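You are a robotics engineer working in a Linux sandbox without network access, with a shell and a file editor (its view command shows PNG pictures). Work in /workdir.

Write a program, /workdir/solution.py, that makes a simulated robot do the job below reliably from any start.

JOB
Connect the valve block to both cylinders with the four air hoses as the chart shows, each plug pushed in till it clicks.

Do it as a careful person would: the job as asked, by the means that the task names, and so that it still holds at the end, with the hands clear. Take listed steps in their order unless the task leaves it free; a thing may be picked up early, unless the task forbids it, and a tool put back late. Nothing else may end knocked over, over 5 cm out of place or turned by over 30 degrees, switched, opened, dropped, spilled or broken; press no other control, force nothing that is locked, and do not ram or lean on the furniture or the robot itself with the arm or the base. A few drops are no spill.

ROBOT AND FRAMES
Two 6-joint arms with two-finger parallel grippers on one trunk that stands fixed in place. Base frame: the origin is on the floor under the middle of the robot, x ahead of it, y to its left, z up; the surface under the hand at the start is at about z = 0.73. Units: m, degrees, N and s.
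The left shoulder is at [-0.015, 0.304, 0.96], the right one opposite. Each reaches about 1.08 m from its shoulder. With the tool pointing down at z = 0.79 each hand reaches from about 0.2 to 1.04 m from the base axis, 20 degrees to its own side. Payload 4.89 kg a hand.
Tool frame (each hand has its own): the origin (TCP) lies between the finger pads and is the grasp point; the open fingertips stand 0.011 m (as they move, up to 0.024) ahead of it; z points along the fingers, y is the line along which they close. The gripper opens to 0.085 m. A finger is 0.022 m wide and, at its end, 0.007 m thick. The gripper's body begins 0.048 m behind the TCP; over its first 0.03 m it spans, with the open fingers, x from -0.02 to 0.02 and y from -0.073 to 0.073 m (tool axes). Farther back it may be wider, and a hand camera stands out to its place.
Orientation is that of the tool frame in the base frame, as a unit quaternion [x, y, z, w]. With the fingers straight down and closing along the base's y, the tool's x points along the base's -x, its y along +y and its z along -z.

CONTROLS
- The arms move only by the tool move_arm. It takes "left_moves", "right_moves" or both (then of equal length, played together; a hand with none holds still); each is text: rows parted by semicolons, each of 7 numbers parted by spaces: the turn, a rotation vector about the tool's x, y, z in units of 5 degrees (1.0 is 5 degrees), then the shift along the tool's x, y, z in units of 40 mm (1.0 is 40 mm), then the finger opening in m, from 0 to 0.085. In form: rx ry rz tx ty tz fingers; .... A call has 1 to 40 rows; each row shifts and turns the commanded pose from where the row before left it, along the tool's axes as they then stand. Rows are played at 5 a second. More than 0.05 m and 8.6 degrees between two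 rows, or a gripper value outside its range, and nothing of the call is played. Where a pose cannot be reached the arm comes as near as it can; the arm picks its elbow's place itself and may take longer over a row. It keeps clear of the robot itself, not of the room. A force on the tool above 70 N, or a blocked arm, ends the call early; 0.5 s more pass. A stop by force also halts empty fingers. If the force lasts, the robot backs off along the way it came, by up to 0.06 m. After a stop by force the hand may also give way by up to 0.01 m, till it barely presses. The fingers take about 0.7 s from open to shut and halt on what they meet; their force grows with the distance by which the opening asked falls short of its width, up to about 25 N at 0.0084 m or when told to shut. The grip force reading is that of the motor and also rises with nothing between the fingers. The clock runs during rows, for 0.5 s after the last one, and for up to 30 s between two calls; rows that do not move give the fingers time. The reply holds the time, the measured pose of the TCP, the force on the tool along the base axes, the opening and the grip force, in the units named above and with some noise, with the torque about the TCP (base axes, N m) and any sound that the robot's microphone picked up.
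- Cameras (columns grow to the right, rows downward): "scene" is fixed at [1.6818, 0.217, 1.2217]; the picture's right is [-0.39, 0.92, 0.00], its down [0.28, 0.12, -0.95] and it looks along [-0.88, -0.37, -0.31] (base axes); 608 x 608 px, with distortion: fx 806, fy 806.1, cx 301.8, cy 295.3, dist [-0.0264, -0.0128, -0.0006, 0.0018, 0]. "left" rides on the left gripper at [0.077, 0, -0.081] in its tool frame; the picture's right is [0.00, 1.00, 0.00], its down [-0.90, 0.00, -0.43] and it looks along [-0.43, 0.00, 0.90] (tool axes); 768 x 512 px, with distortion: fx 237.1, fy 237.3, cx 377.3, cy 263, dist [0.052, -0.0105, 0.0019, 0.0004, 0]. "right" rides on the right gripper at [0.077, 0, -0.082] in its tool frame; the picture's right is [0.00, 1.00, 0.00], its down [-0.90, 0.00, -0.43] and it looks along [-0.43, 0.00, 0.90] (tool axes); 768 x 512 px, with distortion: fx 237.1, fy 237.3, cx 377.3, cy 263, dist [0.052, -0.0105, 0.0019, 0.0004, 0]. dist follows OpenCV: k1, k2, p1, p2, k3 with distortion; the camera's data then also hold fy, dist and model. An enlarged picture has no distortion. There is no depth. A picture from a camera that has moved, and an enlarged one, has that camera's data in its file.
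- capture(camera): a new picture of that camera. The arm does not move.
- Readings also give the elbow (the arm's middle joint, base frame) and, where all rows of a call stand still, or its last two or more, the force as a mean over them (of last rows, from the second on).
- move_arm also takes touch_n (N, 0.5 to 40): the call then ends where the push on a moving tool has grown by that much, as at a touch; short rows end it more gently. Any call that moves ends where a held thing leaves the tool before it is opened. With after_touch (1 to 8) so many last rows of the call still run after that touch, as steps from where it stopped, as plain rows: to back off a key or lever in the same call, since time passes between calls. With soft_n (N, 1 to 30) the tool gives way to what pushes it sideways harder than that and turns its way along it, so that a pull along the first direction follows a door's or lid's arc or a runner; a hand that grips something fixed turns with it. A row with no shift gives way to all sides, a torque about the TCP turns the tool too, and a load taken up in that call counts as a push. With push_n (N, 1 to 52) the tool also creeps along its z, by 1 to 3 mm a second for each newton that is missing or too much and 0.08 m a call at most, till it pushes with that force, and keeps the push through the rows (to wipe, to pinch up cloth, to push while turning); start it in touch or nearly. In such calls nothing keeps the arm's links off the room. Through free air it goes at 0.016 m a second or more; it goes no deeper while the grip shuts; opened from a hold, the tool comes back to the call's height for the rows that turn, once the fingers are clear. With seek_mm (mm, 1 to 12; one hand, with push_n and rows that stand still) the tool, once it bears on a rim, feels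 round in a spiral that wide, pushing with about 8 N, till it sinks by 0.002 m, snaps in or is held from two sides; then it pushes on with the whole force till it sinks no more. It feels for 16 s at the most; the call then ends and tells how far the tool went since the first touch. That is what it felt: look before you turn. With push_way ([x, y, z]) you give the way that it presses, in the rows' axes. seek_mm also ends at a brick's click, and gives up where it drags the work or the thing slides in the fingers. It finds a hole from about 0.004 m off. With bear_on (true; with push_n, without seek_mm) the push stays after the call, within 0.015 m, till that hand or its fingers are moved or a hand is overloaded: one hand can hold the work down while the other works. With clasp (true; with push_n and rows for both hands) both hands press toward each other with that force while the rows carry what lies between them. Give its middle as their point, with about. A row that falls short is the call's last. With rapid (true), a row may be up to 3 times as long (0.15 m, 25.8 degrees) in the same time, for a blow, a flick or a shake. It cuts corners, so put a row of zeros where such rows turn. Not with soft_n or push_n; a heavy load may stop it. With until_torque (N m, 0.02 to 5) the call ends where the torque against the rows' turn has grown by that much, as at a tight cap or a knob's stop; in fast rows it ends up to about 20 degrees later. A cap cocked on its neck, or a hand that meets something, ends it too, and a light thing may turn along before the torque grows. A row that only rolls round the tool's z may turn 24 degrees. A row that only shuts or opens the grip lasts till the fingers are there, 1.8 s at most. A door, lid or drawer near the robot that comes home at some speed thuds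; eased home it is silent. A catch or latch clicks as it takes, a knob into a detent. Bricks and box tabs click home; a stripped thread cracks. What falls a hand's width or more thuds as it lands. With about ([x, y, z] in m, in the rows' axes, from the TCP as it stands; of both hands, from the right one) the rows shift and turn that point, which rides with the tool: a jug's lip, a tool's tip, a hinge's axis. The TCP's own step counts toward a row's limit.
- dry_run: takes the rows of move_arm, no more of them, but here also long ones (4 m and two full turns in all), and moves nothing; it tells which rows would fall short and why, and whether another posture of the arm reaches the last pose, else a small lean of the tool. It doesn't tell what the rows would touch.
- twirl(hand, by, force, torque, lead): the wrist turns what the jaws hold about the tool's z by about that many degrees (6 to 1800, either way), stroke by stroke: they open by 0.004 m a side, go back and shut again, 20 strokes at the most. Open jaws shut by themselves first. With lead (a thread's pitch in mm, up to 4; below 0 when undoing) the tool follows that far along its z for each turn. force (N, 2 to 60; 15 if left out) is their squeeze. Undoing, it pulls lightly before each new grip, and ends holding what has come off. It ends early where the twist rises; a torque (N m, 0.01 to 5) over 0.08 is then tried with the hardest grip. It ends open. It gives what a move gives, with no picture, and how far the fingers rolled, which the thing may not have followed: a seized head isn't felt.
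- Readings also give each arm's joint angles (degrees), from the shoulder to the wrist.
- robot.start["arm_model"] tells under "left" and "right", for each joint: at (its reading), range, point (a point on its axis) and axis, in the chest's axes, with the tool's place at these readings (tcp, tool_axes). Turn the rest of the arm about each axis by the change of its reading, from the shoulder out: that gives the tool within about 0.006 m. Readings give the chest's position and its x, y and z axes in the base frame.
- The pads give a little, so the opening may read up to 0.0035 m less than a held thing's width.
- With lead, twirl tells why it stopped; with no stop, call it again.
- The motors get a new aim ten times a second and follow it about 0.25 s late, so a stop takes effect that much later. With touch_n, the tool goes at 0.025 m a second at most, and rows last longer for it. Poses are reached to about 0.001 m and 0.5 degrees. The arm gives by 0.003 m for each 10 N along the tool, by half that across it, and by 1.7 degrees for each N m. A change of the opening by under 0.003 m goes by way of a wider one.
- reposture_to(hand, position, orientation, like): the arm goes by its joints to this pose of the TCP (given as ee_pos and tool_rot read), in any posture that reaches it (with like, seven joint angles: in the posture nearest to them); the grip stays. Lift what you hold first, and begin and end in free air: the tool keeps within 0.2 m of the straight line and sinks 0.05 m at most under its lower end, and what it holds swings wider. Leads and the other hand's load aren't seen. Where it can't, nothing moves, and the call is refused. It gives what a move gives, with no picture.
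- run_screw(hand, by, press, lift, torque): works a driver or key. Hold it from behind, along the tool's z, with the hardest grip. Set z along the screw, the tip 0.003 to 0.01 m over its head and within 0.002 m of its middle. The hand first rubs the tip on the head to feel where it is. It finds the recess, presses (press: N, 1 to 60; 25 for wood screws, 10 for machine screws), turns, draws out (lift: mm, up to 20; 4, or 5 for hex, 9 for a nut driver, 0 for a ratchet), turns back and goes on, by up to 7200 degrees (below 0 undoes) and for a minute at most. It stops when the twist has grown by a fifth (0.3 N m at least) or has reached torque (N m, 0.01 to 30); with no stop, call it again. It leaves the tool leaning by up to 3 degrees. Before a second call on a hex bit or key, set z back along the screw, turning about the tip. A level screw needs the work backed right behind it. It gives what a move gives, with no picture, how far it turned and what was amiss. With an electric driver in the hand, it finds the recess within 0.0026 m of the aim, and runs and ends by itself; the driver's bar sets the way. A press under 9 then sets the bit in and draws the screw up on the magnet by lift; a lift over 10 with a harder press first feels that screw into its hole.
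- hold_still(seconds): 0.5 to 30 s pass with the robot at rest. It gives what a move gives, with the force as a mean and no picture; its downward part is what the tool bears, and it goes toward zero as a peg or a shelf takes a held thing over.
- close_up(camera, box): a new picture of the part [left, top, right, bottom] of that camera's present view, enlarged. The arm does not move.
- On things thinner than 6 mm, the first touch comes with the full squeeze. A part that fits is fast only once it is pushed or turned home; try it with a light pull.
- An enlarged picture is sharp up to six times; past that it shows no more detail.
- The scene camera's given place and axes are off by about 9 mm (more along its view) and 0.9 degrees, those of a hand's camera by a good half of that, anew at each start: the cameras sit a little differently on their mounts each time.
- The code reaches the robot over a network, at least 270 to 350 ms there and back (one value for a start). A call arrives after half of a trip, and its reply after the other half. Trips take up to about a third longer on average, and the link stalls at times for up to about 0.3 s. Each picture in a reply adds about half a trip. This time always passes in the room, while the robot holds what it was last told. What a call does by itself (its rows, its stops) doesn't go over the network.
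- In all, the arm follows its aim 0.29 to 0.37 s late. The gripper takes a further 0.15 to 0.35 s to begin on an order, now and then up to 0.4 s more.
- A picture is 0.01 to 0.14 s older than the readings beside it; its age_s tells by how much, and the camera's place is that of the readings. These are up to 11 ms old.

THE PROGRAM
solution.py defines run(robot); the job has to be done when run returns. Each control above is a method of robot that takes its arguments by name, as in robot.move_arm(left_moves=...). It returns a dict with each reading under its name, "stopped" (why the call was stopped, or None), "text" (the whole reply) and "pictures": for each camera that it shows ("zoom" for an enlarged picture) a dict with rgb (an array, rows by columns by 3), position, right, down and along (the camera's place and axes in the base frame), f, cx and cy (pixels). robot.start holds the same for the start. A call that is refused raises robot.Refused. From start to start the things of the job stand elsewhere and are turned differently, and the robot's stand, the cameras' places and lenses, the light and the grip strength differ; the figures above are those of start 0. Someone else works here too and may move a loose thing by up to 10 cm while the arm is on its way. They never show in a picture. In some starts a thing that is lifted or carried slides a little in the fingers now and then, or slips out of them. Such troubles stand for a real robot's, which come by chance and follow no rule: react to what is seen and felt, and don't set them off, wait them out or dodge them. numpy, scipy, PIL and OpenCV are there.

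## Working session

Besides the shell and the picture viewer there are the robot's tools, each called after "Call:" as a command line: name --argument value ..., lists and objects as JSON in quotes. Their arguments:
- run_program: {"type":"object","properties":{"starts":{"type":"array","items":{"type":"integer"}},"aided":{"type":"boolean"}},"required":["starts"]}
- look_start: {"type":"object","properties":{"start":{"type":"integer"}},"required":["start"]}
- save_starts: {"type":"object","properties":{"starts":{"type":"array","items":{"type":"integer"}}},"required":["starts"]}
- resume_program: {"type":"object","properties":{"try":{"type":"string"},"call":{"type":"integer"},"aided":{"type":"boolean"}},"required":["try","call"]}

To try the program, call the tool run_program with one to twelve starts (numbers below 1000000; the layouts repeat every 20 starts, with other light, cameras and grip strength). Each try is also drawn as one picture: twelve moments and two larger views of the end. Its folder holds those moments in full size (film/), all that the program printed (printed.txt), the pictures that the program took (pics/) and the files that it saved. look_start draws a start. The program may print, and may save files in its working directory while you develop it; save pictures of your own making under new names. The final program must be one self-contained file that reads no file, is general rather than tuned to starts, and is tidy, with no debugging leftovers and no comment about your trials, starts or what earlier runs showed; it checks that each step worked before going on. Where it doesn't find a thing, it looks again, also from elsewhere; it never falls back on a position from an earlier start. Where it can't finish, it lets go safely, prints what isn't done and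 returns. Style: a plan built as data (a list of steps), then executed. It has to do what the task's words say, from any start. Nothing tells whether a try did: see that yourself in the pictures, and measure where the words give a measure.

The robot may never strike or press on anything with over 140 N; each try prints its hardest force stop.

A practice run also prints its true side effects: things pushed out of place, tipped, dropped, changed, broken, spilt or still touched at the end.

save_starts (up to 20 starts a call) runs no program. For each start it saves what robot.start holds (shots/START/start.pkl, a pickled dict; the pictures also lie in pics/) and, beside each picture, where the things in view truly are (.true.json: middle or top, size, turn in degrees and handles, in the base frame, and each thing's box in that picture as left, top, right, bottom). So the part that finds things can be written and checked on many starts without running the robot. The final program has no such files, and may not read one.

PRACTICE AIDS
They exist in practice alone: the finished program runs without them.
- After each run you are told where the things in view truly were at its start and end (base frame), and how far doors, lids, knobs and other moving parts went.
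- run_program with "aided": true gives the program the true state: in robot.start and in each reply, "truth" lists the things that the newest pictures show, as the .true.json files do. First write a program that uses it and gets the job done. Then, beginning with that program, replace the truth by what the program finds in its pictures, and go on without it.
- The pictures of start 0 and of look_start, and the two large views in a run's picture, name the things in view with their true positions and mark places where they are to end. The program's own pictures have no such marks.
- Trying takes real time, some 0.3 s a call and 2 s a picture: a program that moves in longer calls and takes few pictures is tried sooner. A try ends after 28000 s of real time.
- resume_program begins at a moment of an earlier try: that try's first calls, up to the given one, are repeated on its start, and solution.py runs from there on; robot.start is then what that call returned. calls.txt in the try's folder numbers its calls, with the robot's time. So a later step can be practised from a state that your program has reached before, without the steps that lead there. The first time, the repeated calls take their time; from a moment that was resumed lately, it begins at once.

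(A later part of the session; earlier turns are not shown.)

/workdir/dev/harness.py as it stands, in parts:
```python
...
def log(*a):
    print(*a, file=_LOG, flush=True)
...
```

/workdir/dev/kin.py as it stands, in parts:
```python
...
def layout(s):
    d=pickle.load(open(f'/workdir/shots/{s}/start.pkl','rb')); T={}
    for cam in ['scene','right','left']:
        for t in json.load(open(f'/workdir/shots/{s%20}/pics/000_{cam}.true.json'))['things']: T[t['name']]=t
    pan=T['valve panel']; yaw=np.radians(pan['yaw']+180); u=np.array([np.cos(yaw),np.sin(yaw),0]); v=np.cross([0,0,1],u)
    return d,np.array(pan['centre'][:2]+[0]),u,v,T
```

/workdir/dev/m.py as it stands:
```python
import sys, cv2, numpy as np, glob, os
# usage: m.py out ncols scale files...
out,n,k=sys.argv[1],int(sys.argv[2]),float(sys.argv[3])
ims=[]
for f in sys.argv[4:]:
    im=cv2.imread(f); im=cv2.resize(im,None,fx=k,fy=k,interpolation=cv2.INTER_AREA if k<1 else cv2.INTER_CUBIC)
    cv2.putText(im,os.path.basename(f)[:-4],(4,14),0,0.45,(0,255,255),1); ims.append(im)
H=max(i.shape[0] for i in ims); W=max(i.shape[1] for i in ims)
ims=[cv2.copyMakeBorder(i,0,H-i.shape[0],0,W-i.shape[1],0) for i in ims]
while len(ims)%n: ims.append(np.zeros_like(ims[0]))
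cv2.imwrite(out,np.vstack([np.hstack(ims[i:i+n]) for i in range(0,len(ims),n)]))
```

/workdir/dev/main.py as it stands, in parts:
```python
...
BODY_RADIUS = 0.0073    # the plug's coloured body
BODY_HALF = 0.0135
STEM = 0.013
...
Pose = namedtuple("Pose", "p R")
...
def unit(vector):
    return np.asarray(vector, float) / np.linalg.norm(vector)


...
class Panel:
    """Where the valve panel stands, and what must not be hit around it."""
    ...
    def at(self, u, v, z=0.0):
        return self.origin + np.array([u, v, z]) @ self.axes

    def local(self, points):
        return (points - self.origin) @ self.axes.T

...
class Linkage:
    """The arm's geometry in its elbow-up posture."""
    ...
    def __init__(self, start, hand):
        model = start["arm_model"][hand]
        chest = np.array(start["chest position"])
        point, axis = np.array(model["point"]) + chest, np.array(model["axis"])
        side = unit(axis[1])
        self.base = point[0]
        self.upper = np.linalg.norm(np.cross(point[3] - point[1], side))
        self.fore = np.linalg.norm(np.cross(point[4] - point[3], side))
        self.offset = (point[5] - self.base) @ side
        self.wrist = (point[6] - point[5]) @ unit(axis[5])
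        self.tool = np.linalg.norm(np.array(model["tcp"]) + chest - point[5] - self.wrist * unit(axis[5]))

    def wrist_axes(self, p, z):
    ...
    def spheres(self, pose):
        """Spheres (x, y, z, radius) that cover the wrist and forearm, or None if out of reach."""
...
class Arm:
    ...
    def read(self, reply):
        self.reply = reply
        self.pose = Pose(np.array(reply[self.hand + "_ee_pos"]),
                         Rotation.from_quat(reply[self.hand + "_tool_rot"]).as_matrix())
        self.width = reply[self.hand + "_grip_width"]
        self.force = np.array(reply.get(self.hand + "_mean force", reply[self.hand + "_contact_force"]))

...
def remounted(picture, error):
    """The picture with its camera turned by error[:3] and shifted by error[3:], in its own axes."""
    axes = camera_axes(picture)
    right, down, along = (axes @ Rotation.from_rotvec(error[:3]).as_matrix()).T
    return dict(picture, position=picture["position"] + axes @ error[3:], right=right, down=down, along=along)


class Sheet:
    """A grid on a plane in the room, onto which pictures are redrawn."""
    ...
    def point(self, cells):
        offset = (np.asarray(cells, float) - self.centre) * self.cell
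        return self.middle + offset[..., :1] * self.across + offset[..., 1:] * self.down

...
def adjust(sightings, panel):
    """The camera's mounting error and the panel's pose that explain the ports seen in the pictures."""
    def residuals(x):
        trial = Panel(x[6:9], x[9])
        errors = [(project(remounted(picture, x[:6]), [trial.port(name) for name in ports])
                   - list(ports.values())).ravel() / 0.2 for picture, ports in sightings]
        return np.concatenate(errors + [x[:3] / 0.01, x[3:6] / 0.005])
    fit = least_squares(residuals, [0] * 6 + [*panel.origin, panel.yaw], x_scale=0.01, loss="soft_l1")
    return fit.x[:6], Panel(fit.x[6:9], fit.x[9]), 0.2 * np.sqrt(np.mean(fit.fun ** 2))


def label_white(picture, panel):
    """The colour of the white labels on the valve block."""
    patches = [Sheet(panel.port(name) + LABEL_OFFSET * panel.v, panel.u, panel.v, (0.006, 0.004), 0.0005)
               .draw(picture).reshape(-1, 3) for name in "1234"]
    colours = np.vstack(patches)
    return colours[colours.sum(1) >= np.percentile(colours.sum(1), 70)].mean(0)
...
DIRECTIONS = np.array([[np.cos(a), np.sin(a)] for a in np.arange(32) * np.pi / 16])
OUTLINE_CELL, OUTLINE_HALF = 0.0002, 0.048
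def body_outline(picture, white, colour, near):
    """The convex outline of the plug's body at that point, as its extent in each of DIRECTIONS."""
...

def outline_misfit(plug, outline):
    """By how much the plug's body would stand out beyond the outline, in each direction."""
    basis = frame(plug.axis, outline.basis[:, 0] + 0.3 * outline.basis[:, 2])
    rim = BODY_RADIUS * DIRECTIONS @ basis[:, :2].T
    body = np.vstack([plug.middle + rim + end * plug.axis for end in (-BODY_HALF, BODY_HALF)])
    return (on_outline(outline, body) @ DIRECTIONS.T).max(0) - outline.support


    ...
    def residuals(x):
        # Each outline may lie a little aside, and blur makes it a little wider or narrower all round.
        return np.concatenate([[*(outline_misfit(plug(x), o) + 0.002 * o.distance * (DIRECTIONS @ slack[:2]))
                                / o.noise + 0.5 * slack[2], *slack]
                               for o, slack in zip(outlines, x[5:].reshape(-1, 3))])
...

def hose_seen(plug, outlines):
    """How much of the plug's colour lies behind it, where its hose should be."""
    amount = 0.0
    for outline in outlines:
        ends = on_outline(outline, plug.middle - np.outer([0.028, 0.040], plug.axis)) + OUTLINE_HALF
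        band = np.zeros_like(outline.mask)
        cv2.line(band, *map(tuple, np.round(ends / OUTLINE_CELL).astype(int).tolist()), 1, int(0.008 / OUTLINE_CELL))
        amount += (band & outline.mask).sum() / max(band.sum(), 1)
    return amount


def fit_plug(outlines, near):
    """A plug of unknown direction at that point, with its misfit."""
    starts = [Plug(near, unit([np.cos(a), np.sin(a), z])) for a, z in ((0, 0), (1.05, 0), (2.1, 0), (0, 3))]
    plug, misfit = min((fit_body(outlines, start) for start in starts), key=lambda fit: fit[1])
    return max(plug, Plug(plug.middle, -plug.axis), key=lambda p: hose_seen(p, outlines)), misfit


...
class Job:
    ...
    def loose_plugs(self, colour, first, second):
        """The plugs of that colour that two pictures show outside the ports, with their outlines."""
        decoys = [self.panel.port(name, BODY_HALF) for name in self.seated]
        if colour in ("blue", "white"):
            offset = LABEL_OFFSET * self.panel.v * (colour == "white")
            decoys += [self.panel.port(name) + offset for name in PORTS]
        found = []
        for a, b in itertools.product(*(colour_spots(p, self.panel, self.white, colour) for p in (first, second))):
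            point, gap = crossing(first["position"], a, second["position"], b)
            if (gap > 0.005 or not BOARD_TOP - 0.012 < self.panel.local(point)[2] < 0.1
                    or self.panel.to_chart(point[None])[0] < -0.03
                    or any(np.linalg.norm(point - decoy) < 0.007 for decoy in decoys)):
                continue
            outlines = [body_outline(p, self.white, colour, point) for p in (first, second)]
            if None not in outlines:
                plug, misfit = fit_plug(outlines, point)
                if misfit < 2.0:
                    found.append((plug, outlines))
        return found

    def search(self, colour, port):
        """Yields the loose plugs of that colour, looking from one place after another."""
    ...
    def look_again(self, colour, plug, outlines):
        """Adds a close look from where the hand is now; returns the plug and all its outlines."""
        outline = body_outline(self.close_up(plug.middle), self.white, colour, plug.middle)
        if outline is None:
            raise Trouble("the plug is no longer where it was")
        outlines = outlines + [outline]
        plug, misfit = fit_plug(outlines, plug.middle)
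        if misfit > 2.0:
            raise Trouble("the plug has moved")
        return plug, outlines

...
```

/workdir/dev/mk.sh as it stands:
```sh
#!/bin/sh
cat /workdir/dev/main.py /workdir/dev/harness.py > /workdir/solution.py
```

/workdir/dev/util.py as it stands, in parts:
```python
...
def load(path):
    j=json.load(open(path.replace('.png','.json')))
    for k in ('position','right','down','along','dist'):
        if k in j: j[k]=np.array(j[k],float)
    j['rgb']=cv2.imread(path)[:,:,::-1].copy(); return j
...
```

```bash
cd /workdir && python3 - <<'E'
s=open('dev/main.py').read()
s=s.replace('''        self.wrist = (point[6] - point[5]) @ unit(axis[5])
        self.tool = np.linalg.norm(np.array(model["tcp"]) + chest - point[5] - self.wrist * unit(axis[5]))
''','''        z = np.array(model["tool_axes"][2])
        self.wrist = (point[6] - point[5]) @ unit(np.cross(z, side))
        self.tool = (np.array(model["tcp"]) + chest - point[5]) @ z
''')
open('dev/main.py','w').write(s)
E
cat > /tmp/d.py <<'E'
import sys; sys.argv=['x','0']; exec(open('dev/t_plan.py').read().split('for s in map')[0])
import glob
worst=0
for s in sorted(int(x.split('/')[1]) for x in glob.glob('shots/*')):
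  d,c,u,v,T=layout(s)
  for h in ('left','right'):
    K=Kin(d,h); L=Linkage(d,h)
    p,R,P,A=K.fk(K.at+np.array([.2,.1,-.3,.4,.5,.6])); S=L.spheres(Pose(p,R))
    e=np.abs(S[[4,2,1],:3]-P[[2,3,4]]).max(); worst=max(worst,e)
    if e>.02: print(s,h,e)
print(worst)
E
python3 /tmp/d.py; python3 dev/t_plan.py 0 5 1 4 15; dev/mk.sh
```

```text
0.007022758878833912
0 right 11111111 111111 111111 A:45/3/-12/0 1:45/3/0/0 C:45/3/0/0 4:45/3/-12/0 B:45/3/-12/0 2:45/3/0/0 D:45/3/0/0 3:45/3/-6/0 rows 883 lim 5 [] 5s
5 right 11111111 111111 111111 A:45/3/-12/0 1:45/3/0/0 C:45/3/0/0 4:45/3/-12/0 B:45/3/-12/0 2:45/3/0/0 D:45/3/0/0 3:45/3/-6/0 rows 876 lim 6 [] 4s
1 left 11111111 111111 111111 A:45/3/0/0 1:45/3/0/0 C:45/3/0/0 4:45/3/0/0 B:45/3/0/0 2:45/3/0/0 D:45/3/0/0 3:45/3/0/0 rows 715 lim 16 [] 4s
4 left 11111111 111111 111111 A:45/3/0/0 1:45/3/0/0 C:45/3/0/0 4:45/3/0/0 B:45/3/0/0 2:45/3/0/0 D:45/3/0/0 3:45/3/0/0 rows 714 lim 19 [] 5s
15 left 11111111 111111 111111 A:45/3/-0/0 1:45/3/0/0 C:45/3/0/0 4:45/3/-0/0 B:45/3/-0/0 2:45/3/0/0 D:45/3/0/0 3:45/3/-0/0 rows 715 lim 18 [] 5s
```

Call:
run_program --starts '[1,0]' --aided true

```text
start 1: the program ran to its end; ended at 130 s after 59 calls; force stops 0; side effects: none; picture: runs/011_start1/film.png
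truly, at the start (base frame, m): red air hose middle [0.75, 0.401, 0.744]; red hose plug middle [0.845, 0.498, 0.747], turned 160.0 degrees; red hose plug middle [0.655, 0.304, 0.747], turned -56.0 degrees; blue air hose middle [0.718, 0.433, 0.744]; blue hose plug middle [0.812, 0.53, 0.747], turned -55.0 degrees; blue hose plug middle [0.623, 0.336, 0.747], turned 174.0 degrees; yellow air hose middle [0.466, 0.175, 0.744]; yellow hose plug middle [0.561, 0.272, 0.747], turned -175.0 degrees; yellow hose plug middle [0.372, 0.078, 0.747], turned -55.0 degrees; white air hose middle [0.499, 0.144, 0.744]; white hose plug middle [0.593, 0.241, 0.747], turned -49.0 degrees; white hose plug middle [0.404, 0.047, 0.747], turned 150.0 degrees; hose chart middle [0.816, 0.078, 0.903], turned -136.0 degrees; hose kit board middle [0.659, 0.239, 0.735], turned -134.0 degrees; valve panel middle [0.7, 0.199, 0.762], turned -134.0 degrees
truly, at the end (base frame, m): red air hose middle [0.75, 0.401, 0.744]; red hose plug middle [0.845, 0.498, 0.747], turned 160.0 degrees; red hose plug middle [0.655, 0.304, 0.747], turned -56.0 degrees; blue air hose middle [0.718, 0.433, 0.744]; blue hose plug middle [0.812, 0.53, 0.747], turned -55.0 degrees; blue hose plug middle [0.623, 0.336, 0.747], turned 174.0 degrees; yellow air hose middle [0.466, 0.175, 0.744]; yellow hose plug middle [0.561, 0.272, 0.747], turned -175.0 degrees; yellow hose plug middle [0.372, 0.078, 0.747], turned -55.0 degrees; white air hose middle [0.499, 0.144, 0.744]; white hose plug middle [0.593, 0.241, 0.747], turned -49.0 degrees; white hose plug middle [0.404, 0.047, 0.747], turned 150.0 degrees; data button middle [0.948, 0.594, 0.751], turned -135.0 degrees; index bush middle [0.993, 0.64, 0.751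], turned -135.0 degrees; thumb nut middle [0.94, 0.686, 0.747], turned -135.0 degrees; terminal strip middle [1.057, 0.59, 0.748], turned -135.0 degrees
red plug for port A: the plug cannot be reached
red plug for port A: the plug cannot be reached
red plug for port A: the plug cannot be reached
red plug for port A: the plug cannot be reached
red plug for port A: the plug cannot be reached
red plug for port A: the plug cannot be reached
Not done: the red hose could not be plugged into port A
calls 59 sim 129 s real 195 s

start 0: the program ran to its end; ended at 173 s after 59 calls; force stops 0; side effects: none; picture: runs/011_start0/film.png
truly, at the start (base frame, m): red air hose middle [0.825, -0.243, 0.744]; red hose plug middle [0.961, -0.238, 0.747], turned 116.0 degrees; red hose plug middle [0.69, -0.248, 0.747], turned -100.0 degrees; blue air hose middle [0.824, -0.198, 0.744]; blue hose plug middle [0.959, -0.193, 0.747], turned -99.0 degrees; blue hose plug middle [0.688, -0.203, 0.747], turned 130.0 degrees; yellow air hose middle [0.464, -0.211, 0.744]; yellow hose plug middle [0.599, -0.206, 0.747], turned 142.0 degrees; yellow hose plug middle [0.328, -0.216, 0.747], turned -99.0 degrees; white air hose middle [0.465, -0.256, 0.744]; white hose plug middle [0.601, -0.251, 0.747], turned -93.0 degrees; white hose plug middle [0.33, -0.261, 0.747], turned 107.0 degrees; hose chart middle [0.604, -0.535, 0.903], turned 180.0 degrees; valve panel middle [0.649, -0.355, 0.762], turned -178.0 degrees; hose kit board middle [0.647, -0.297, 0.735], turned -178.0 degrees
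truly, at the end (base frame, m): red air hose middle [0.825, -0.243, 0.744]; red hose plug middle [0.961, -0.238, 0.747], turned 116.0 degrees; red hose plug middle [0.69, -0.248, 0.747], turned -100.0 degrees; blue air hose middle [0.824, -0.198, 0.744]; blue hose plug middle [0.959, -0.193, 0.747], turned -99.0 degrees; blue hose plug middle [0.688, -0.203, 0.747], turned 130.0 degrees; yellow air hose middle [0.464, -0.211, 0.744]; yellow hose plug middle [0.599, -0.206, 0.747], turned 142.0 degrees; yellow hose plug middle [0.328, -0.216, 0.747], turned -99.0 degrees; white air hose middle [0.465, -0.256, 0.744]; white hose plug middle [0.601, -0.251, 0.747], turned -93.0 degrees; white hose plug middle [0.33, -0.261, 0.747], turned 107.0 degrees; data button middle [1.09, -0.25, 0.751], turned 180.0 degrees; index bush middle [1.155, -0.25, 0.751], turned -180.0 degrees; thumb nut middle [1.15, -0.18, 0.747], turned 180.0 degrees; terminal strip middle [1.165, -0.33, 0.748], turned 180.0 degrees
red plug for port A: the plug cannot be reached
red plug for port A: the plug cannot be reached
red plug for port A: the plug cannot be reached
red plug for port A: the plug cannot be reached
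red plug for port A: the plug cannot be reached
red plug for port A: the plug cannot be reached
Not done: the red hose could not be plugged into port A
calls 59 sim 172 s real 230 s
```

```bash
cd /workdir && ls runs/011_start1 runs/011_start1/pics | tr '\n' ' ' | cut -c1-600; echo; head -9 runs/011_start1/log.txt; head -9 runs/011_start0/log.txt
```

```text
runs/011_start1: calls.txt film film.png log.txt pics printed.txt solution.py  runs/011_start1/pics: 000_left.json 000_left.png 000_right.json 000_right.png 000_scene.json 000_scene.png 004_left.json 004_left.png 006_left.json 006_left.png 009_left.json 009_left.png 011_left.json 011_left.png 014_left.json 014_left.png 016_left.json 016_left.png 019_left.json 019_left.png 022_zoom.json 022_zoom.png 025_zoom.json 025_zoom.png 028_left.json 028_left.png 030_left.json 030_left.png 033_zoom.json 033_zoom.png 036_zoom.json 036_zoom.png 039_left.json 039_left.png 041_left.json 041_left.png 044_zoom.

survey left mount [ 1.7 -0.2 -0.2] [-1.7  1.8  6. ] origin [700.4 198.7 785. ] yaw 45.9 white [174.8 176.6 178.6]
  #15 loose red ['[ 46. 105. -38.]', '[316. 104. -40.]']
  #17 look [313.3 104.7 -37.1] ax[100  -1   0] err[1.5 0.  1. ] ang 0 tilt 90/90 misfit 1.45
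  #19 look [312.9 104.3 -40.6] ax[100   0   0] err[ 1.1 -0.4 -2.5] ang 1 tilt 90/90 misfit 1.51
  #19 TROUBLE in take the plug cannot be reached
  #23 loose red ['[ 46. 105. -39.]', '[316. 104. -40.]']
  #25 look [313.1 104.7 -36.8] ax[100  -3  -3] err[1.2 0.1 1.2] ang 2 tilt 89/90 misfit 1.49
  #27 look [312.7 104.4 -40.3] ax[100   0   1] err[ 0.8 -0.2 -2.2] ang 1 tilt 90/90 misfit 1.59
  #27 TROUBLE in take the plug cannot be reached
survey right mount [-7.4 -4.7  1.1] [ 2.4 -2.5 -1.7] origin [ 650.4 -355.   783.7] yaw 2.1 white [189.9 190.7 193.1]
  #15 loose red ['[ 46. 105. -38.]', '[315. 105. -39.]']
  #17 look [312.7 105.1 -37.3] ax[100   1   2] err[ 1.8 -0.6 -0.5] ang 1 tilt 89/90 misfit 1.49
  #19 look [313.2 104.6 -41.7] ax[100   0   0] err[ 2.4 -1.2 -5. ] ang 1 tilt 90/90 misfit 1.57
  #19 TROUBLE in take the plug cannot be reached
  #23 loose red ['[ 46. 105. -38.]', '[316. 105. -41.]']
  #25 look [313.2 105.1 -38.5] ax[100   1   1] err[ 2.3 -0.7 -1.7] ang 1 tilt 89/90 misfit 1.49
  #27 look [312.7 104.9 -39.4] ax[100  -1  -1] err[ 1.9 -0.8 -2.7] ang 1 tilt 90/90 misfit 1.47
  #27 TROUBLE in take the plug cannot be reached
```

```bash
cd /workdir && cat > dev/ov.py <<'E'
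import sys,re; sys.path.insert(0,'dev')
from main import *; from util import load
np.set_printoptions(precision=2,suppress=True,linewidth=160)
def setup(run):
    l=[x for x in open(run+'/log.txt') if x.startswith('survey')][0]
    A=[np.array(x.split(),float) for x in re.findall(r'\[([^\]]*)\]',l)]
    mount=np.r_[np.radians(A[0]/10),A[1]/1000]; P=Panel(A[2]/1000,np.radians(float(re.search(r'yaw (\S+)',l)[1])))
    return mount,P,A[3]
def pic(run,n,mount):
    import glob
    return remounted(load(glob.glob('%s/pics/%03d_*.png'%(run,n))[0]),mount)
def draw(p,o,plug,k=1):
    near=o.eye+o.basis[:,2]*o.distance
    sh=Sheet(near,o.basis[:,0],o.basis[:,1],OUTLINE_HALF,OUTLINE_CELL); im=np.ascontiguousarray(sh.draw(p)[:,:,::-1].astype(np.uint8))
    im=cv2.resize(im[90:-90,90:-90],None,fx=2,fy=2,interpolation=cv2.INTER_CUBIC)
    def poly(sup,col):
        pts=[np.linalg.solve(DIRECTIONS[[i,(i+1)%32]],sup[[i,(i+1)%32]]) for i in range(32)]
        cv2.polylines(im,[np.round(((np.array(pts)+OUTLINE_HALF)/OUTLINE_CELL-90)*2+.5).astype(np.int32)],True,col,1)
    poly(o.support,(0,255,0)); poly(o.support+outline_misfit(plug,o),(255,0,255)); return im
if __name__=='__main__':
    run=sys.argv[1]; col=sys.argv[2]; mount,P,white=setup(run); pt=P.at(*np.array(sys.argv[3].split(','),float)/1000)
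    pics=[pic(run,int(n),mount) for n in sys.argv[4:]]
    O=[body_outline(p,white,col,pt) for p in pics]
    plug,m=fit_plug([o for o in O if o],pt); print(P.local(plug.middle)*1000,P.axes@plug.axis,m)
    cv2.imwrite('dev/o.png',np.hstack([draw(p,o,plug) for p,o in zip(pics,O) if o]))
E
python3 dev/ov.py runs/011_start1 red 313,105,-37 19 22 25
```

```text
[313.01 103.91 -43.49] [1.   0.   0.01] 1.1568294073476824
```

View /workdir/dev/o.png

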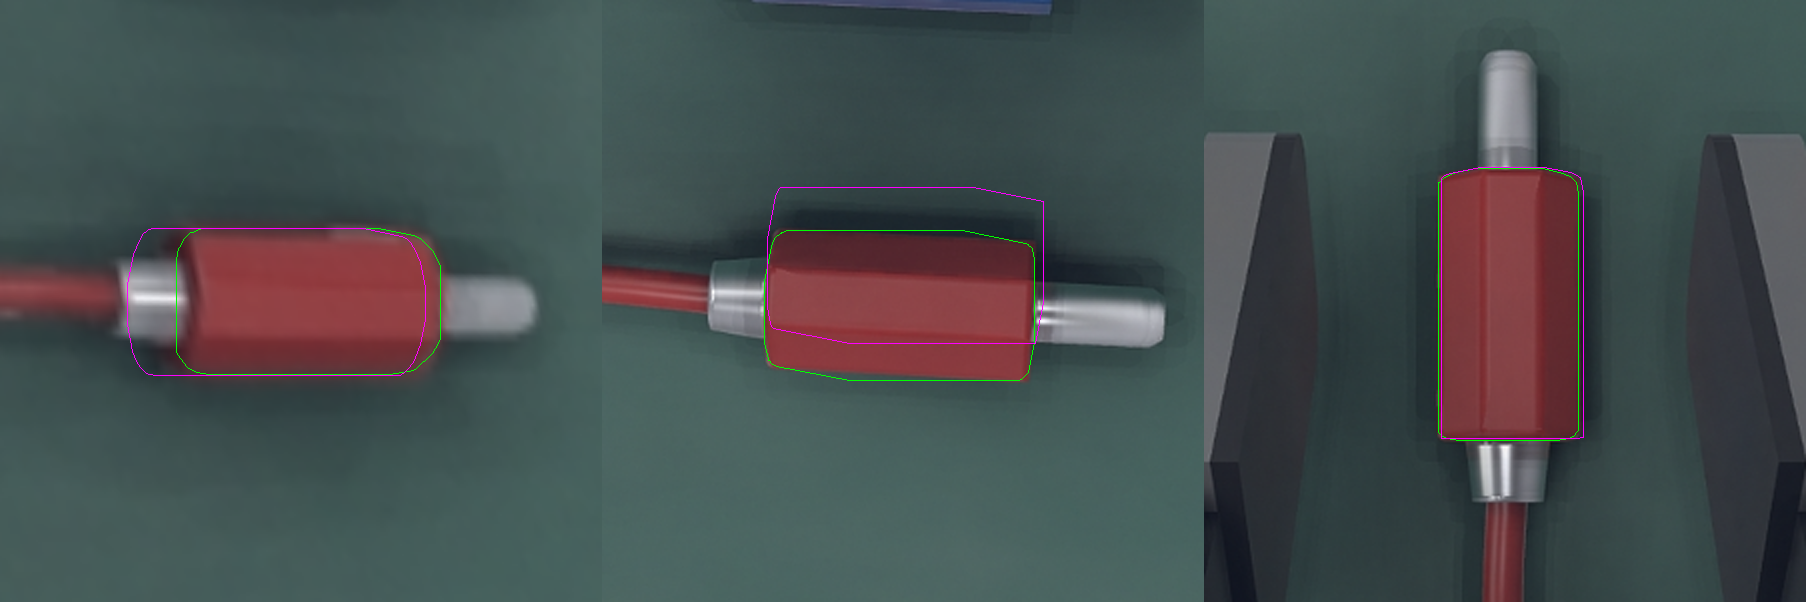

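```bash
cd /workdir && python3 - <<'E'
s=open('dev/main.py').read()
s=s.replace("BODY_HALF = 0.0135","BODY_HALF = 0.013")
s=s.replace('''def outline_misfit(plug, outline):''','''def outline_misfit(plug, outline, radius=BODY_RADIUS):''').replace("rim = BODY_RADIUS * DIRECTIONS","rim = radius * DIRECTIONS")
a=s.index('    def residuals(x):\n        # Each outline'); b=s.index('def hose_seen')
s=s[:a]+'''    def residuals(x):
        # Each outline may lie a little aside, show the eight-sided body at another width, and be blurred.
        parts = []
        for outline, slack in zip(outlines, x[5:].reshape(-1, 4)):
            misfit = (outline_misfit(plug(x), outline, BODY_RADIUS + 0.0003 * slack[2])
                      + 0.003 * outline.distance * (DIRECTIONS @ slack[:2]) + outline.noise * slack[3])
            parts += [0.5 * np.arcsinh(misfit / outline.noise), slack]
        return np.concatenate(parts)
    fit = least_squares(residuals, np.zeros(5 + 4 * len(outlines)), max_nfev=30,
                        x_scale=[0.001] * 3 + [0.1] * 2 + [1.0] * 4 * len(outlines))
    return plug(fit.x), np.linalg.norm(fit.fun.reshape(len(outlines), -1), axis=1).max() / 3


'''+s[b:]
open('dev/main.py','w').write(s)
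E
for a in "16 19" "16 19 22" "16 19 22 25" "22 25"; do python3 dev/ov.py runs/011_start1 red 313,105,-37 $a; done; ls runs/011_start0/pics | grep png | sed -n 9,13p | tr '\n' ' '
```

```text
[313.9  105.08 -36.24] [ 0.94 -0.07 -0.33] 0.821515964713753
[313.21 104.68 -36.83] [ 1.   -0.01 -0.01] 1.2804290679572519
[312.83 104.58 -37.22] [ 1. -0. -0.] 1.3275790471857802
[312.6  104.27 -37.81] [1.   0.   0.01] 0.9287861106354653
016_right.png 019_right.png 021_zoom.png 024_zoom.png 027_right.png 
```

```bash
cd /workdir && python3 - <<'E'
s=open('dev/main.py').read()
s=s.replace('''    return plug(fit.x), np.linalg.norm(fit.fun.reshape(len(outlines), -1), axis=1).max() / 3
''','''    shape, slack = np.split(abs(fit.fun).reshape(len(outlines), -1), [len(DIRECTIONS)], axis=1)
    return plug(fit.x), max(np.sinh(2 * shape).mean(1).max(), slack.max())
''')
s=s.replace("if misfit > 2.0:","if misfit > 4.0:").replace("if misfit < 2.0:","if misfit < 3.0:")
open('dev/main.py','w').write(s)
E
for a in "16 19" "16 19 22" "16 19 22 25" ; do python3 dev/ov.py runs/011_start1 red 313,105,-37 $a; done; python3 dev/ov.py runs/011_start0 red 313,105,-37 16 19 21 24; dev/mk.sh
```

```text
[313.9  105.08 -36.24] [ 0.94 -0.07 -0.33] 0.8166613849585059
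[313.21 104.68 -36.83] [ 1.   -0.01 -0.01] 1.7842084949539863
[312.83 104.58 -37.23] [ 1. -0. -0.] 1.7123244641173192
[312.43 105.12 -37.1 ] [ 1.   -0.01 -0.01] 1.7596345583741801
```

Call:
run_program --starts '[1,0]' --aided true

```text
start 1: the program ran to its end; ended at 249 s after 121 calls; force stops 0; side effects: none; picture: runs/012_start1/film.png
truly, at the start (base frame, m): red air hose middle [0.75, 0.401, 0.744]; red hose plug middle [0.845, 0.498, 0.747], turned 160.0 degrees; red hose plug middle [0.655, 0.304, 0.747], turned -56.0 degrees; blue air hose middle [0.718, 0.433, 0.744]; blue hose plug middle [0.812, 0.53, 0.747], turned -55.0 degrees; blue hose plug middle [0.623, 0.336, 0.747], turned 174.0 degrees; yellow air hose middle [0.466, 0.175, 0.744]; yellow hose plug middle [0.561, 0.272, 0.747], turned -175.0 degrees; yellow hose plug middle [0.372, 0.078, 0.747], turned -55.0 degrees; white air hose middle [0.499, 0.144, 0.744]; white hose plug middle [0.593, 0.241, 0.747], turned -49.0 degrees; white hose plug middle [0.404, 0.047, 0.747], turned 150.0 degrees; hose chart middle [0.816, 0.078, 0.903], turned -136.0 degrees; hose kit board middle [0.659, 0.239, 0.735], turned -134.0 degrees; valve panel middle [0.7, 0.199, 0.762], turned -134.0 degrees
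truly, at the end (base frame, m): red air hose middle [0.786, 0.247, 0.865]; red hose plug middle [0.835, 0.277, 0.794], turned -46.0 degrees; red hose plug middle [0.741, 0.234, 0.794], turned 71.0 degrees; blue air hose middle [0.718, 0.433, 0.744]; blue hose plug middle [0.812, 0.53, 0.747], turned -43.0 degrees; blue hose plug middle [0.623, 0.336, 0.747], turned 135.0 degrees; yellow air hose middle [0.466, 0.175, 0.744]; yellow hose plug middle [0.561, 0.272, 0.747], turned -44.0 degrees; yellow hose plug middle [0.372, 0.078, 0.747], turned 135.0 degrees; white air hose middle [0.655, 0.113, 0.864]; white hose plug middle [0.666, 0.156, 0.794], turned 20.0 degrees; white hose plug middle [0.625, 0.062, 0.794], turned 135.0 degrees; data button middle [0.948, 0.594, 0.751], turned -135.0 degrees; thumb nut middle [0.94, 0.686, 0.747], turned -135.0 degrees; index bush middle [0.993, 0.64, 0.751], turned -135.0 degrees; sensor flag middle [1.039, 0.686, 0.757], turned -135.0 degrees
blue plug for port B: the plug has moved
blue plug for port B: the plug has moved
blue plug for port B: the plug has moved
blue plug for port B: the plug has moved
blue plug for port B: the plug has moved
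blue plug for port B: the plug has moved
Not done: the blue hose could not be plugged into port B
calls 121 sim 249 s real 468 s

start 0: the program ran to its end; ended at 235 s after 115 calls; force stops 0; side effects: none; picture: runs/012_start0/film.png
truly, at the start (base frame, m): red air hose middle [0.825, -0.243, 0.744]; red hose plug middle [0.961, -0.238, 0.747], turned 116.0 degrees; red hose plug middle [0.69, -0.248, 0.747], turned -100.0 degrees; blue air hose middle [0.824, -0.198, 0.744]; blue hose plug middle [0.959, -0.193, 0.747], turned -99.0 degrees; blue hose plug middle [0.688, -0.203, 0.747], turned 130.0 degrees; yellow air hose middle [0.464, -0.211, 0.744]; yellow hose plug middle [0.599, -0.206, 0.747], turned 142.0 degrees; yellow hose plug middle [0.328, -0.216, 0.747], turned -99.0 degrees; white air hose middle [0.465, -0.256, 0.744]; white hose plug middle [0.601, -0.251, 0.747], turned -93.0 degrees; white hose plug middle [0.33, -0.261, 0.747], turned 107.0 degrees; hose chart middle [0.604, -0.535, 0.903], turned 180.0 degrees; valve panel middle [0.649, -0.355, 0.762], turned -178.0 degrees; hose kit board middle [0.647, -0.297, 0.735], turned -178.0 degrees
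truly, at the end (base frame, m): red air hose middle [0.776, -0.359, 0.841]; red hose plug middle [0.801, -0.392, 0.794], turned -84.0 degrees; red hose plug middle [0.704, -0.358, 0.794], turned 137.0 degrees; blue air hose middle [0.824, -0.198, 0.744]; blue hose plug middle [0.959, -0.193, 0.747], turned -93.0 degrees; blue hose plug middle [0.688, -0.203, 0.747], turned 108.0 degrees; yellow air hose middle [0.464, -0.211, 0.744]; yellow hose plug middle [0.599, -0.206, 0.747], turned -99.0 degrees; yellow hose plug middle [0.328, -0.216, 0.747], turned -164.0 degrees; white air hose middle [0.571, -0.365, 0.815]; white hose plug middle [0.622, -0.273, 0.751], turned -22.0 degrees; white hose plug middle [0.501, -0.403, 0.794], turned 92.0 degrees; hose kit board middle [0.647, -0.297, 0.735], turned -178.0 degrees; valve panel middle [0.649, -0.355, 0.762], turned -178.0 degrees; hose chart middle [0.604, -0.535, 0.903], turned 180.0 degrees
white plug for port 4: the plug cannot be reached
white plug for port 4: the plug cannot be reached
white plug for port 4: the plug cannot be reached
white plug for port 4: the plug cannot be reached
white plug for port 4: the plug cannot be reached
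white plug for port 4: the plug cannot be reached
Not done: the white hose could not be plugged into port 4
calls 115 sim 235 s real 436 s
```

```bash
cd /workdir && head -48 runs/012_start1/log.txt | cut -c1-170; echo; grep -A12 "DONE white C" runs/012_start0/log.txt
```

```text
survey left mount [ 1.1 -0.5 -0.1] [-1.7  1.5  6. ] origin [700.4 198.7 785. ] yaw 45.8 white [174.3 176.2 178.1]
  #15 loose red ['[ 47. 105. -36.]', '[314. 105. -36.]']
  #17 look [313.1 105.  -36.9] ax[100  -3  -4] err[1.3 0.2 1.1] ang 3 tilt 87/90 misfit 1.72
  #19 look [312.7 104.9 -37.3] ax[100   0  -1] err[0.9 0.1 0.7] ang 1 tilt 90/90 misfit 1.74
  #22 took [-2.7  0.  23.4] lean 45.0 w 0.0140
  #24 held [148.9 -43.3  50.8] ax[   0    0 -100] err[ 0.3  0.3 -1. ] ang 3 tilt 0/1 w 0.0140
   #26 move_arm {'push_n': 24, 'seek_mm': 7} stopped: stopped in row 5 (left hand): it sank and bears again, or is held from two sides; the commanded pose is now the meas
  #27 latched True [ 0.3  0.2 -7.8]
#29 t=61 DONE red A
  #33 loose red ['[ 43.  98. -33.]']
  #35 look [ 42.6  98.  -33.7] ax[-15  94 -32] err[-1.1 -1.  -0. ] ang 3 tilt 71/69 misfit 1.80
  #37 look [ 43.5  97.9 -33.1] ax[-16  93 -33] err[-0.3 -1.   0.5] ang 2 tilt 71/69 misfit 1.93
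  #40 took [ 0.3 -0.  21.4] lean 44.9 w 0.0148
  #42 held [55.3 -5.6 52.1] ax[   0    0 -100] err[-0.3 -0.4  0.3] ang 2 tilt 0/1 w 0.0148
   #44 move_arm {'push_n': 24, 'seek_mm': 7} stopped: stopped in row 5 (left hand): it sank and bears again, or is held from two sides; the commanded pose is now the meas
  #45 latched True [-0.7 -2.2 -5.2]
#47 t=95 DONE red 1
  #51 loose white ['[-48. 107. -33.]', '[-314.  106.  -36.]']
  #53 look [-312.3  106.6  -35.7] ax[-100   -1   -2] err[-0.7 -0.4  2.3] ang 2 tilt 89/90 misfit 1.59
  #55 look [-312.1  106.3  -36.1] ax[-100    0   -1] err[-0.5 -0.6  1.9] ang 1 tilt 90/90 misfit 1.74
  #58 took [-0.9 -0.  23.9] lean 45.1 w 0.0139
  #60 held [-149.8  -43.5   50.8] ax[   0    0 -100] err[0.1 1.4 0.1] ang 3 tilt 0/1 w 0.0139
   #62 move_arm {'push_n': 24, 'seek_mm': 7} stopped: stopped in row 5 (left hand): it sank and bears again, or is held from two sides; the commanded pose is now the meas
  #63 latched True [ 0.4 -3.1 -3.7]
#65 t=140 DONE white C
  #69 loose white ['[-28.  83. -30.]']
  #71 look [-27.9  82.5 -30.4] ax[ 34  73 -59] err[0.4 0.9 2.2] ang 20 tilt 54/68 misfit 1.85
  #73 look [-27.5  81.7 -31. ] ax[ 16  91 -39] err[0.8 0.1 1.6] ang 1 tilt 67/68 misfit 2.12
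  #75 look [-27.6  81.6 -31.1] ax[ 16  90 -40] err[ 0.7 -0.1  1.5] ang 2 tilt 66/68 misfit 2.10
  #78 took [ 0.1 -0.  21.4] lean 44.8 w 0.0153
  #80 held [-53.   -6.   51.4] ax[   0    0 -100] err[ 0.3  1.9 -0.3] ang 0 tilt 0/2 w 0.0149
   #82 move_arm {'push_n': 24, 'seek_mm': 7} stopped: stopped in row 5 (left hand): it sank and bears again, or is held from two sides; the commanded pose is now the meas
  #83 latched True [-0.3  0.1 -7.6]
#85 t=180 DONE white 4
  #89 loose blue ['[454.  98. -28.]', '[ 47. 150. -36.]', '[314. 150. -36.]']
  #91 TROUBLE in take the plug has moved
  #95 loose blue ['[455.  98. -28.]', '[ 47. 150. -36.]', '[314. 150. -37.]']
  #97 TROUBLE in take the plug has moved
  #101 loose blue ['[454.  97. -28.]', '[ 47. 150. -36.]', '[314. 150. -37.]']
  #103 TROUBLE in take the plug has moved
  #107 loose blue ['[454.  97. -28.]', '[ 47. 150. -36.]', '[314. 150. -37.]']
  #109 TROUBLE in take the plug has moved
  #113 loose blue ['[454.  97. -28.]', '[ 47. 150. -36.]', '[314. 150. -37.]']
  #115 TROUBLE in take the plug has moved
  #119 loose blue ['[454.  98. -28.]', '[ 47. 150. -36.]', '[314. 150. -36.]']
  #121 TROUBLE in take the plug has moved

#67 t=149 DONE white C
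  #71 loose white ['[-25.  81. -29.]']
  #73 look [-25.1  81.5 -28.8] ax[ 38  66 -65] err[0.9 1.6 2.3] ang 22 tilt 50/66 misfit 1.92
  #75 look [-23.8  80.4 -30.8] ax[ 19  89 -41] err[2.2 0.5 0.3] ang 1 tilt 66/66 misfit 2.41
  #75 TROUBLE in take the plug cannot be reached
  #79 loose white ['[-24.  82. -30.]']
  #81 look [-24.7  81.3 -29.3] ax[ 37  67 -65] err[1.3 1.4 1.8] ang 21 tilt 50/66 misfit 1.86
  #83 look [-23.9  80.5 -30.7] ax[ 19  89 -42] err[2.1 0.6 0.4] ang 1 tilt 65/66 misfit 2.29
  #83 TROUBLE in take the plug cannot be reached
  #87 loose white ['[-24.  81. -30.]']
  #89 look [-24.3  80.8 -30.5] ax[ 36  72 -60] err[1.7 0.9 0.6] ang 18 tilt 53/66 misfit 1.79
  #91 look [-23.9  80.1 -31.3] ax[ 19  89 -41] err[ 2.1  0.2 -0.2] ang 1 tilt 66/66 misfit 2.11
  #91 TROUBLE in take the plug cannot be reached
```

View /workdir/runs/012_start1/film.png

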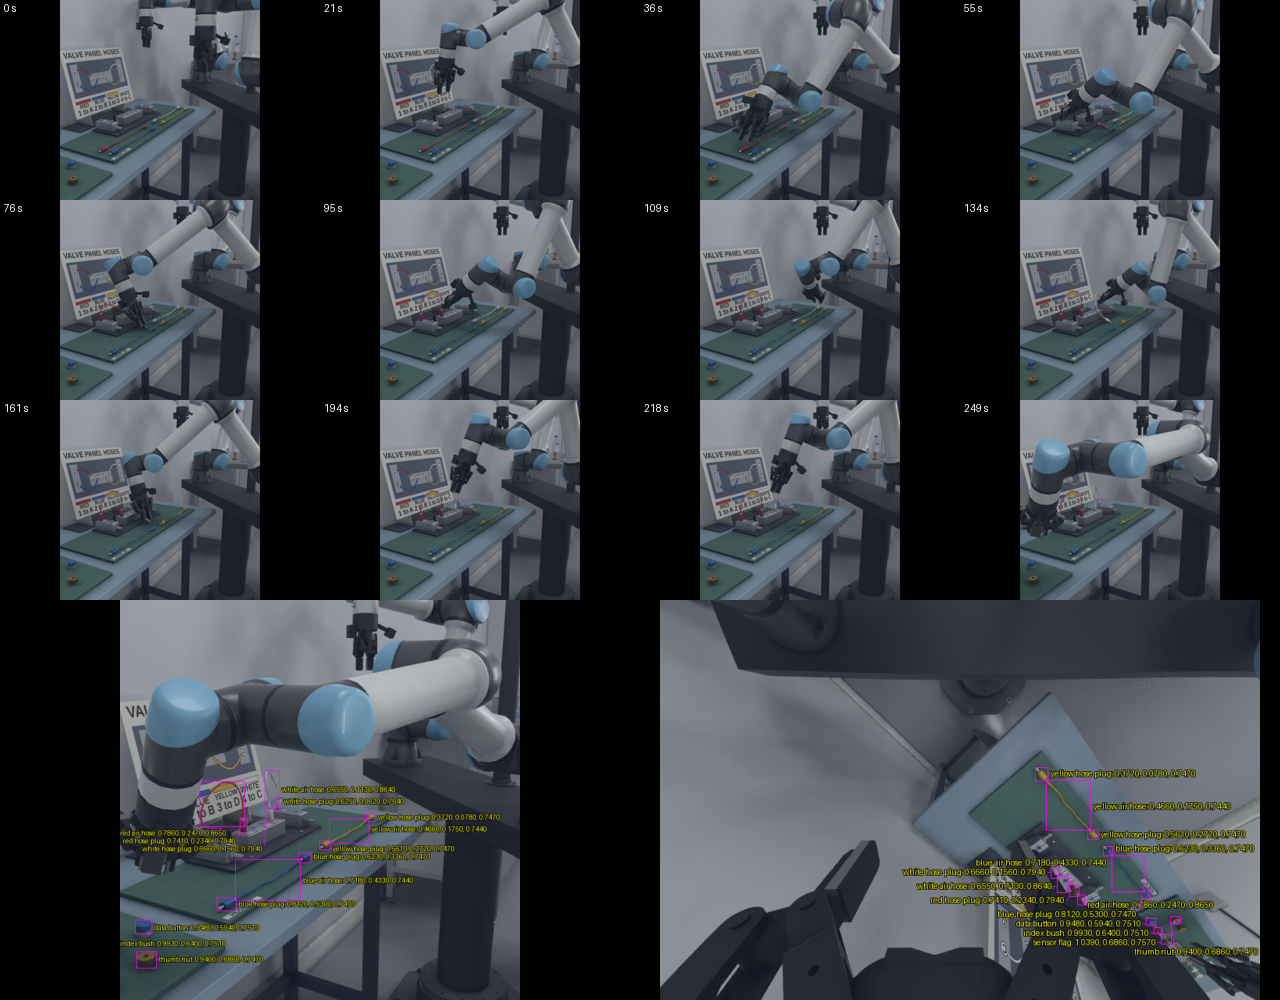

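```bash
cd /workdir && ls runs/012_start1/pics | grep png | tr '\n' ' '; sed -n 66,80p runs/012_start1/calls.txt | cut -c1-80
```

```text
000_left.png 000_right.png 000_scene.png 004_left.png 006_left.png 009_left.png 011_left.png 014_left.png 016_left.png 019_left.png 021_zoom.png 024_zoom.png 031_zoom.png 040_left.png 042_left.png 045_zoom.png 047_zoom.png 054_zoom.png 063_left.png 065_left.png 068_zoom.png 071_zoom.png 077_zoom.png 087_left.png 089_left.png 091_zoom.png 094_zoom.png 096_zoom.png 102_zoom.png 110_left.png 113_left.png 115_zoom.png 117_left.png 120_left.png 122_zoom.png 125_left.png 127_left.png 129_zoom.png 132_left.png 134_left.png 136_zoom.png 139_left.png 141_left.png 143_zoom.png 145_left.png 148_left.png 150_zoom.png 66 142.5 s move_arm
67 142.9 s capture
68 144.9 s move_arm
69 145.2 s capture
70 148.4 s move_arm
71 148.8 s close_up
72 152.4 s move_arm
73 152.7 s close_up
74 155.6 s move_arm
75 156.0 s close_up
76 160.7 s move_arm
77 162.3 s move_arm
78 163.9 s move_arm
79 166.7 s move_arm
80 167.0 s close_up
```

```bash
cd /workdir && python3 - <<'E'
s=open('dev/ov.py').read()
a=s.index('def pic('); b=s.index('def draw')
s=s[:a]+'''def path(run,n):
    import glob
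    calls=[int(l.split()[0]) for l in open(run+'/calls.txt') if l.split()[-1] in('capture','close_up')]
    files=[f for f in sorted(glob.glob(run+'/pics/*.png'),key=lambda f:int(f.split('/')[-1].split('_')[0])) if '/000_' not in f]
    return files[calls.index(n)-len(calls)]
def pic(run,n,mount): return remounted(load(path(run,n)),mount)
'''+s[b:]
s=s.replace("im=cv2.resize(im[90:-90,90:-90],None,fx=2,fy=2,interpolation=cv2.INTER_CUBIC)","im=np.ascontiguousarray(np.vstack([im[90:-90,90:-90],im[90:-90,90:-90]*o.mask[90:-90,90:-90,None]]))").replace("-90)*2+.5)","-90))")
s=s.replace("cv2.imwrite('dev/o.png',np.hstack(","cv2.imwrite(sys.argv[0].replace('ov.py','o.png'),np.hstack(")
open('dev/ov.py','w').write(s)
E
python3 dev/ov.py runs/012_start1 white -28,82,-31 67 69 71 73 75; python3 -c "
import sys; sys.path.insert(0,'dev'); from ov import *
print(*[path('runs/012_start1',n) for n in (24,42,60,80,67,91)])" > /tmp/f; python3 dev/m.py dev/o2.png 3 0.65 $(cat /tmp/f)
```

```text
[-27.7   81.59 -31.16] [ 0.15  0.9  -0.4 ] 2.121507872116104
```

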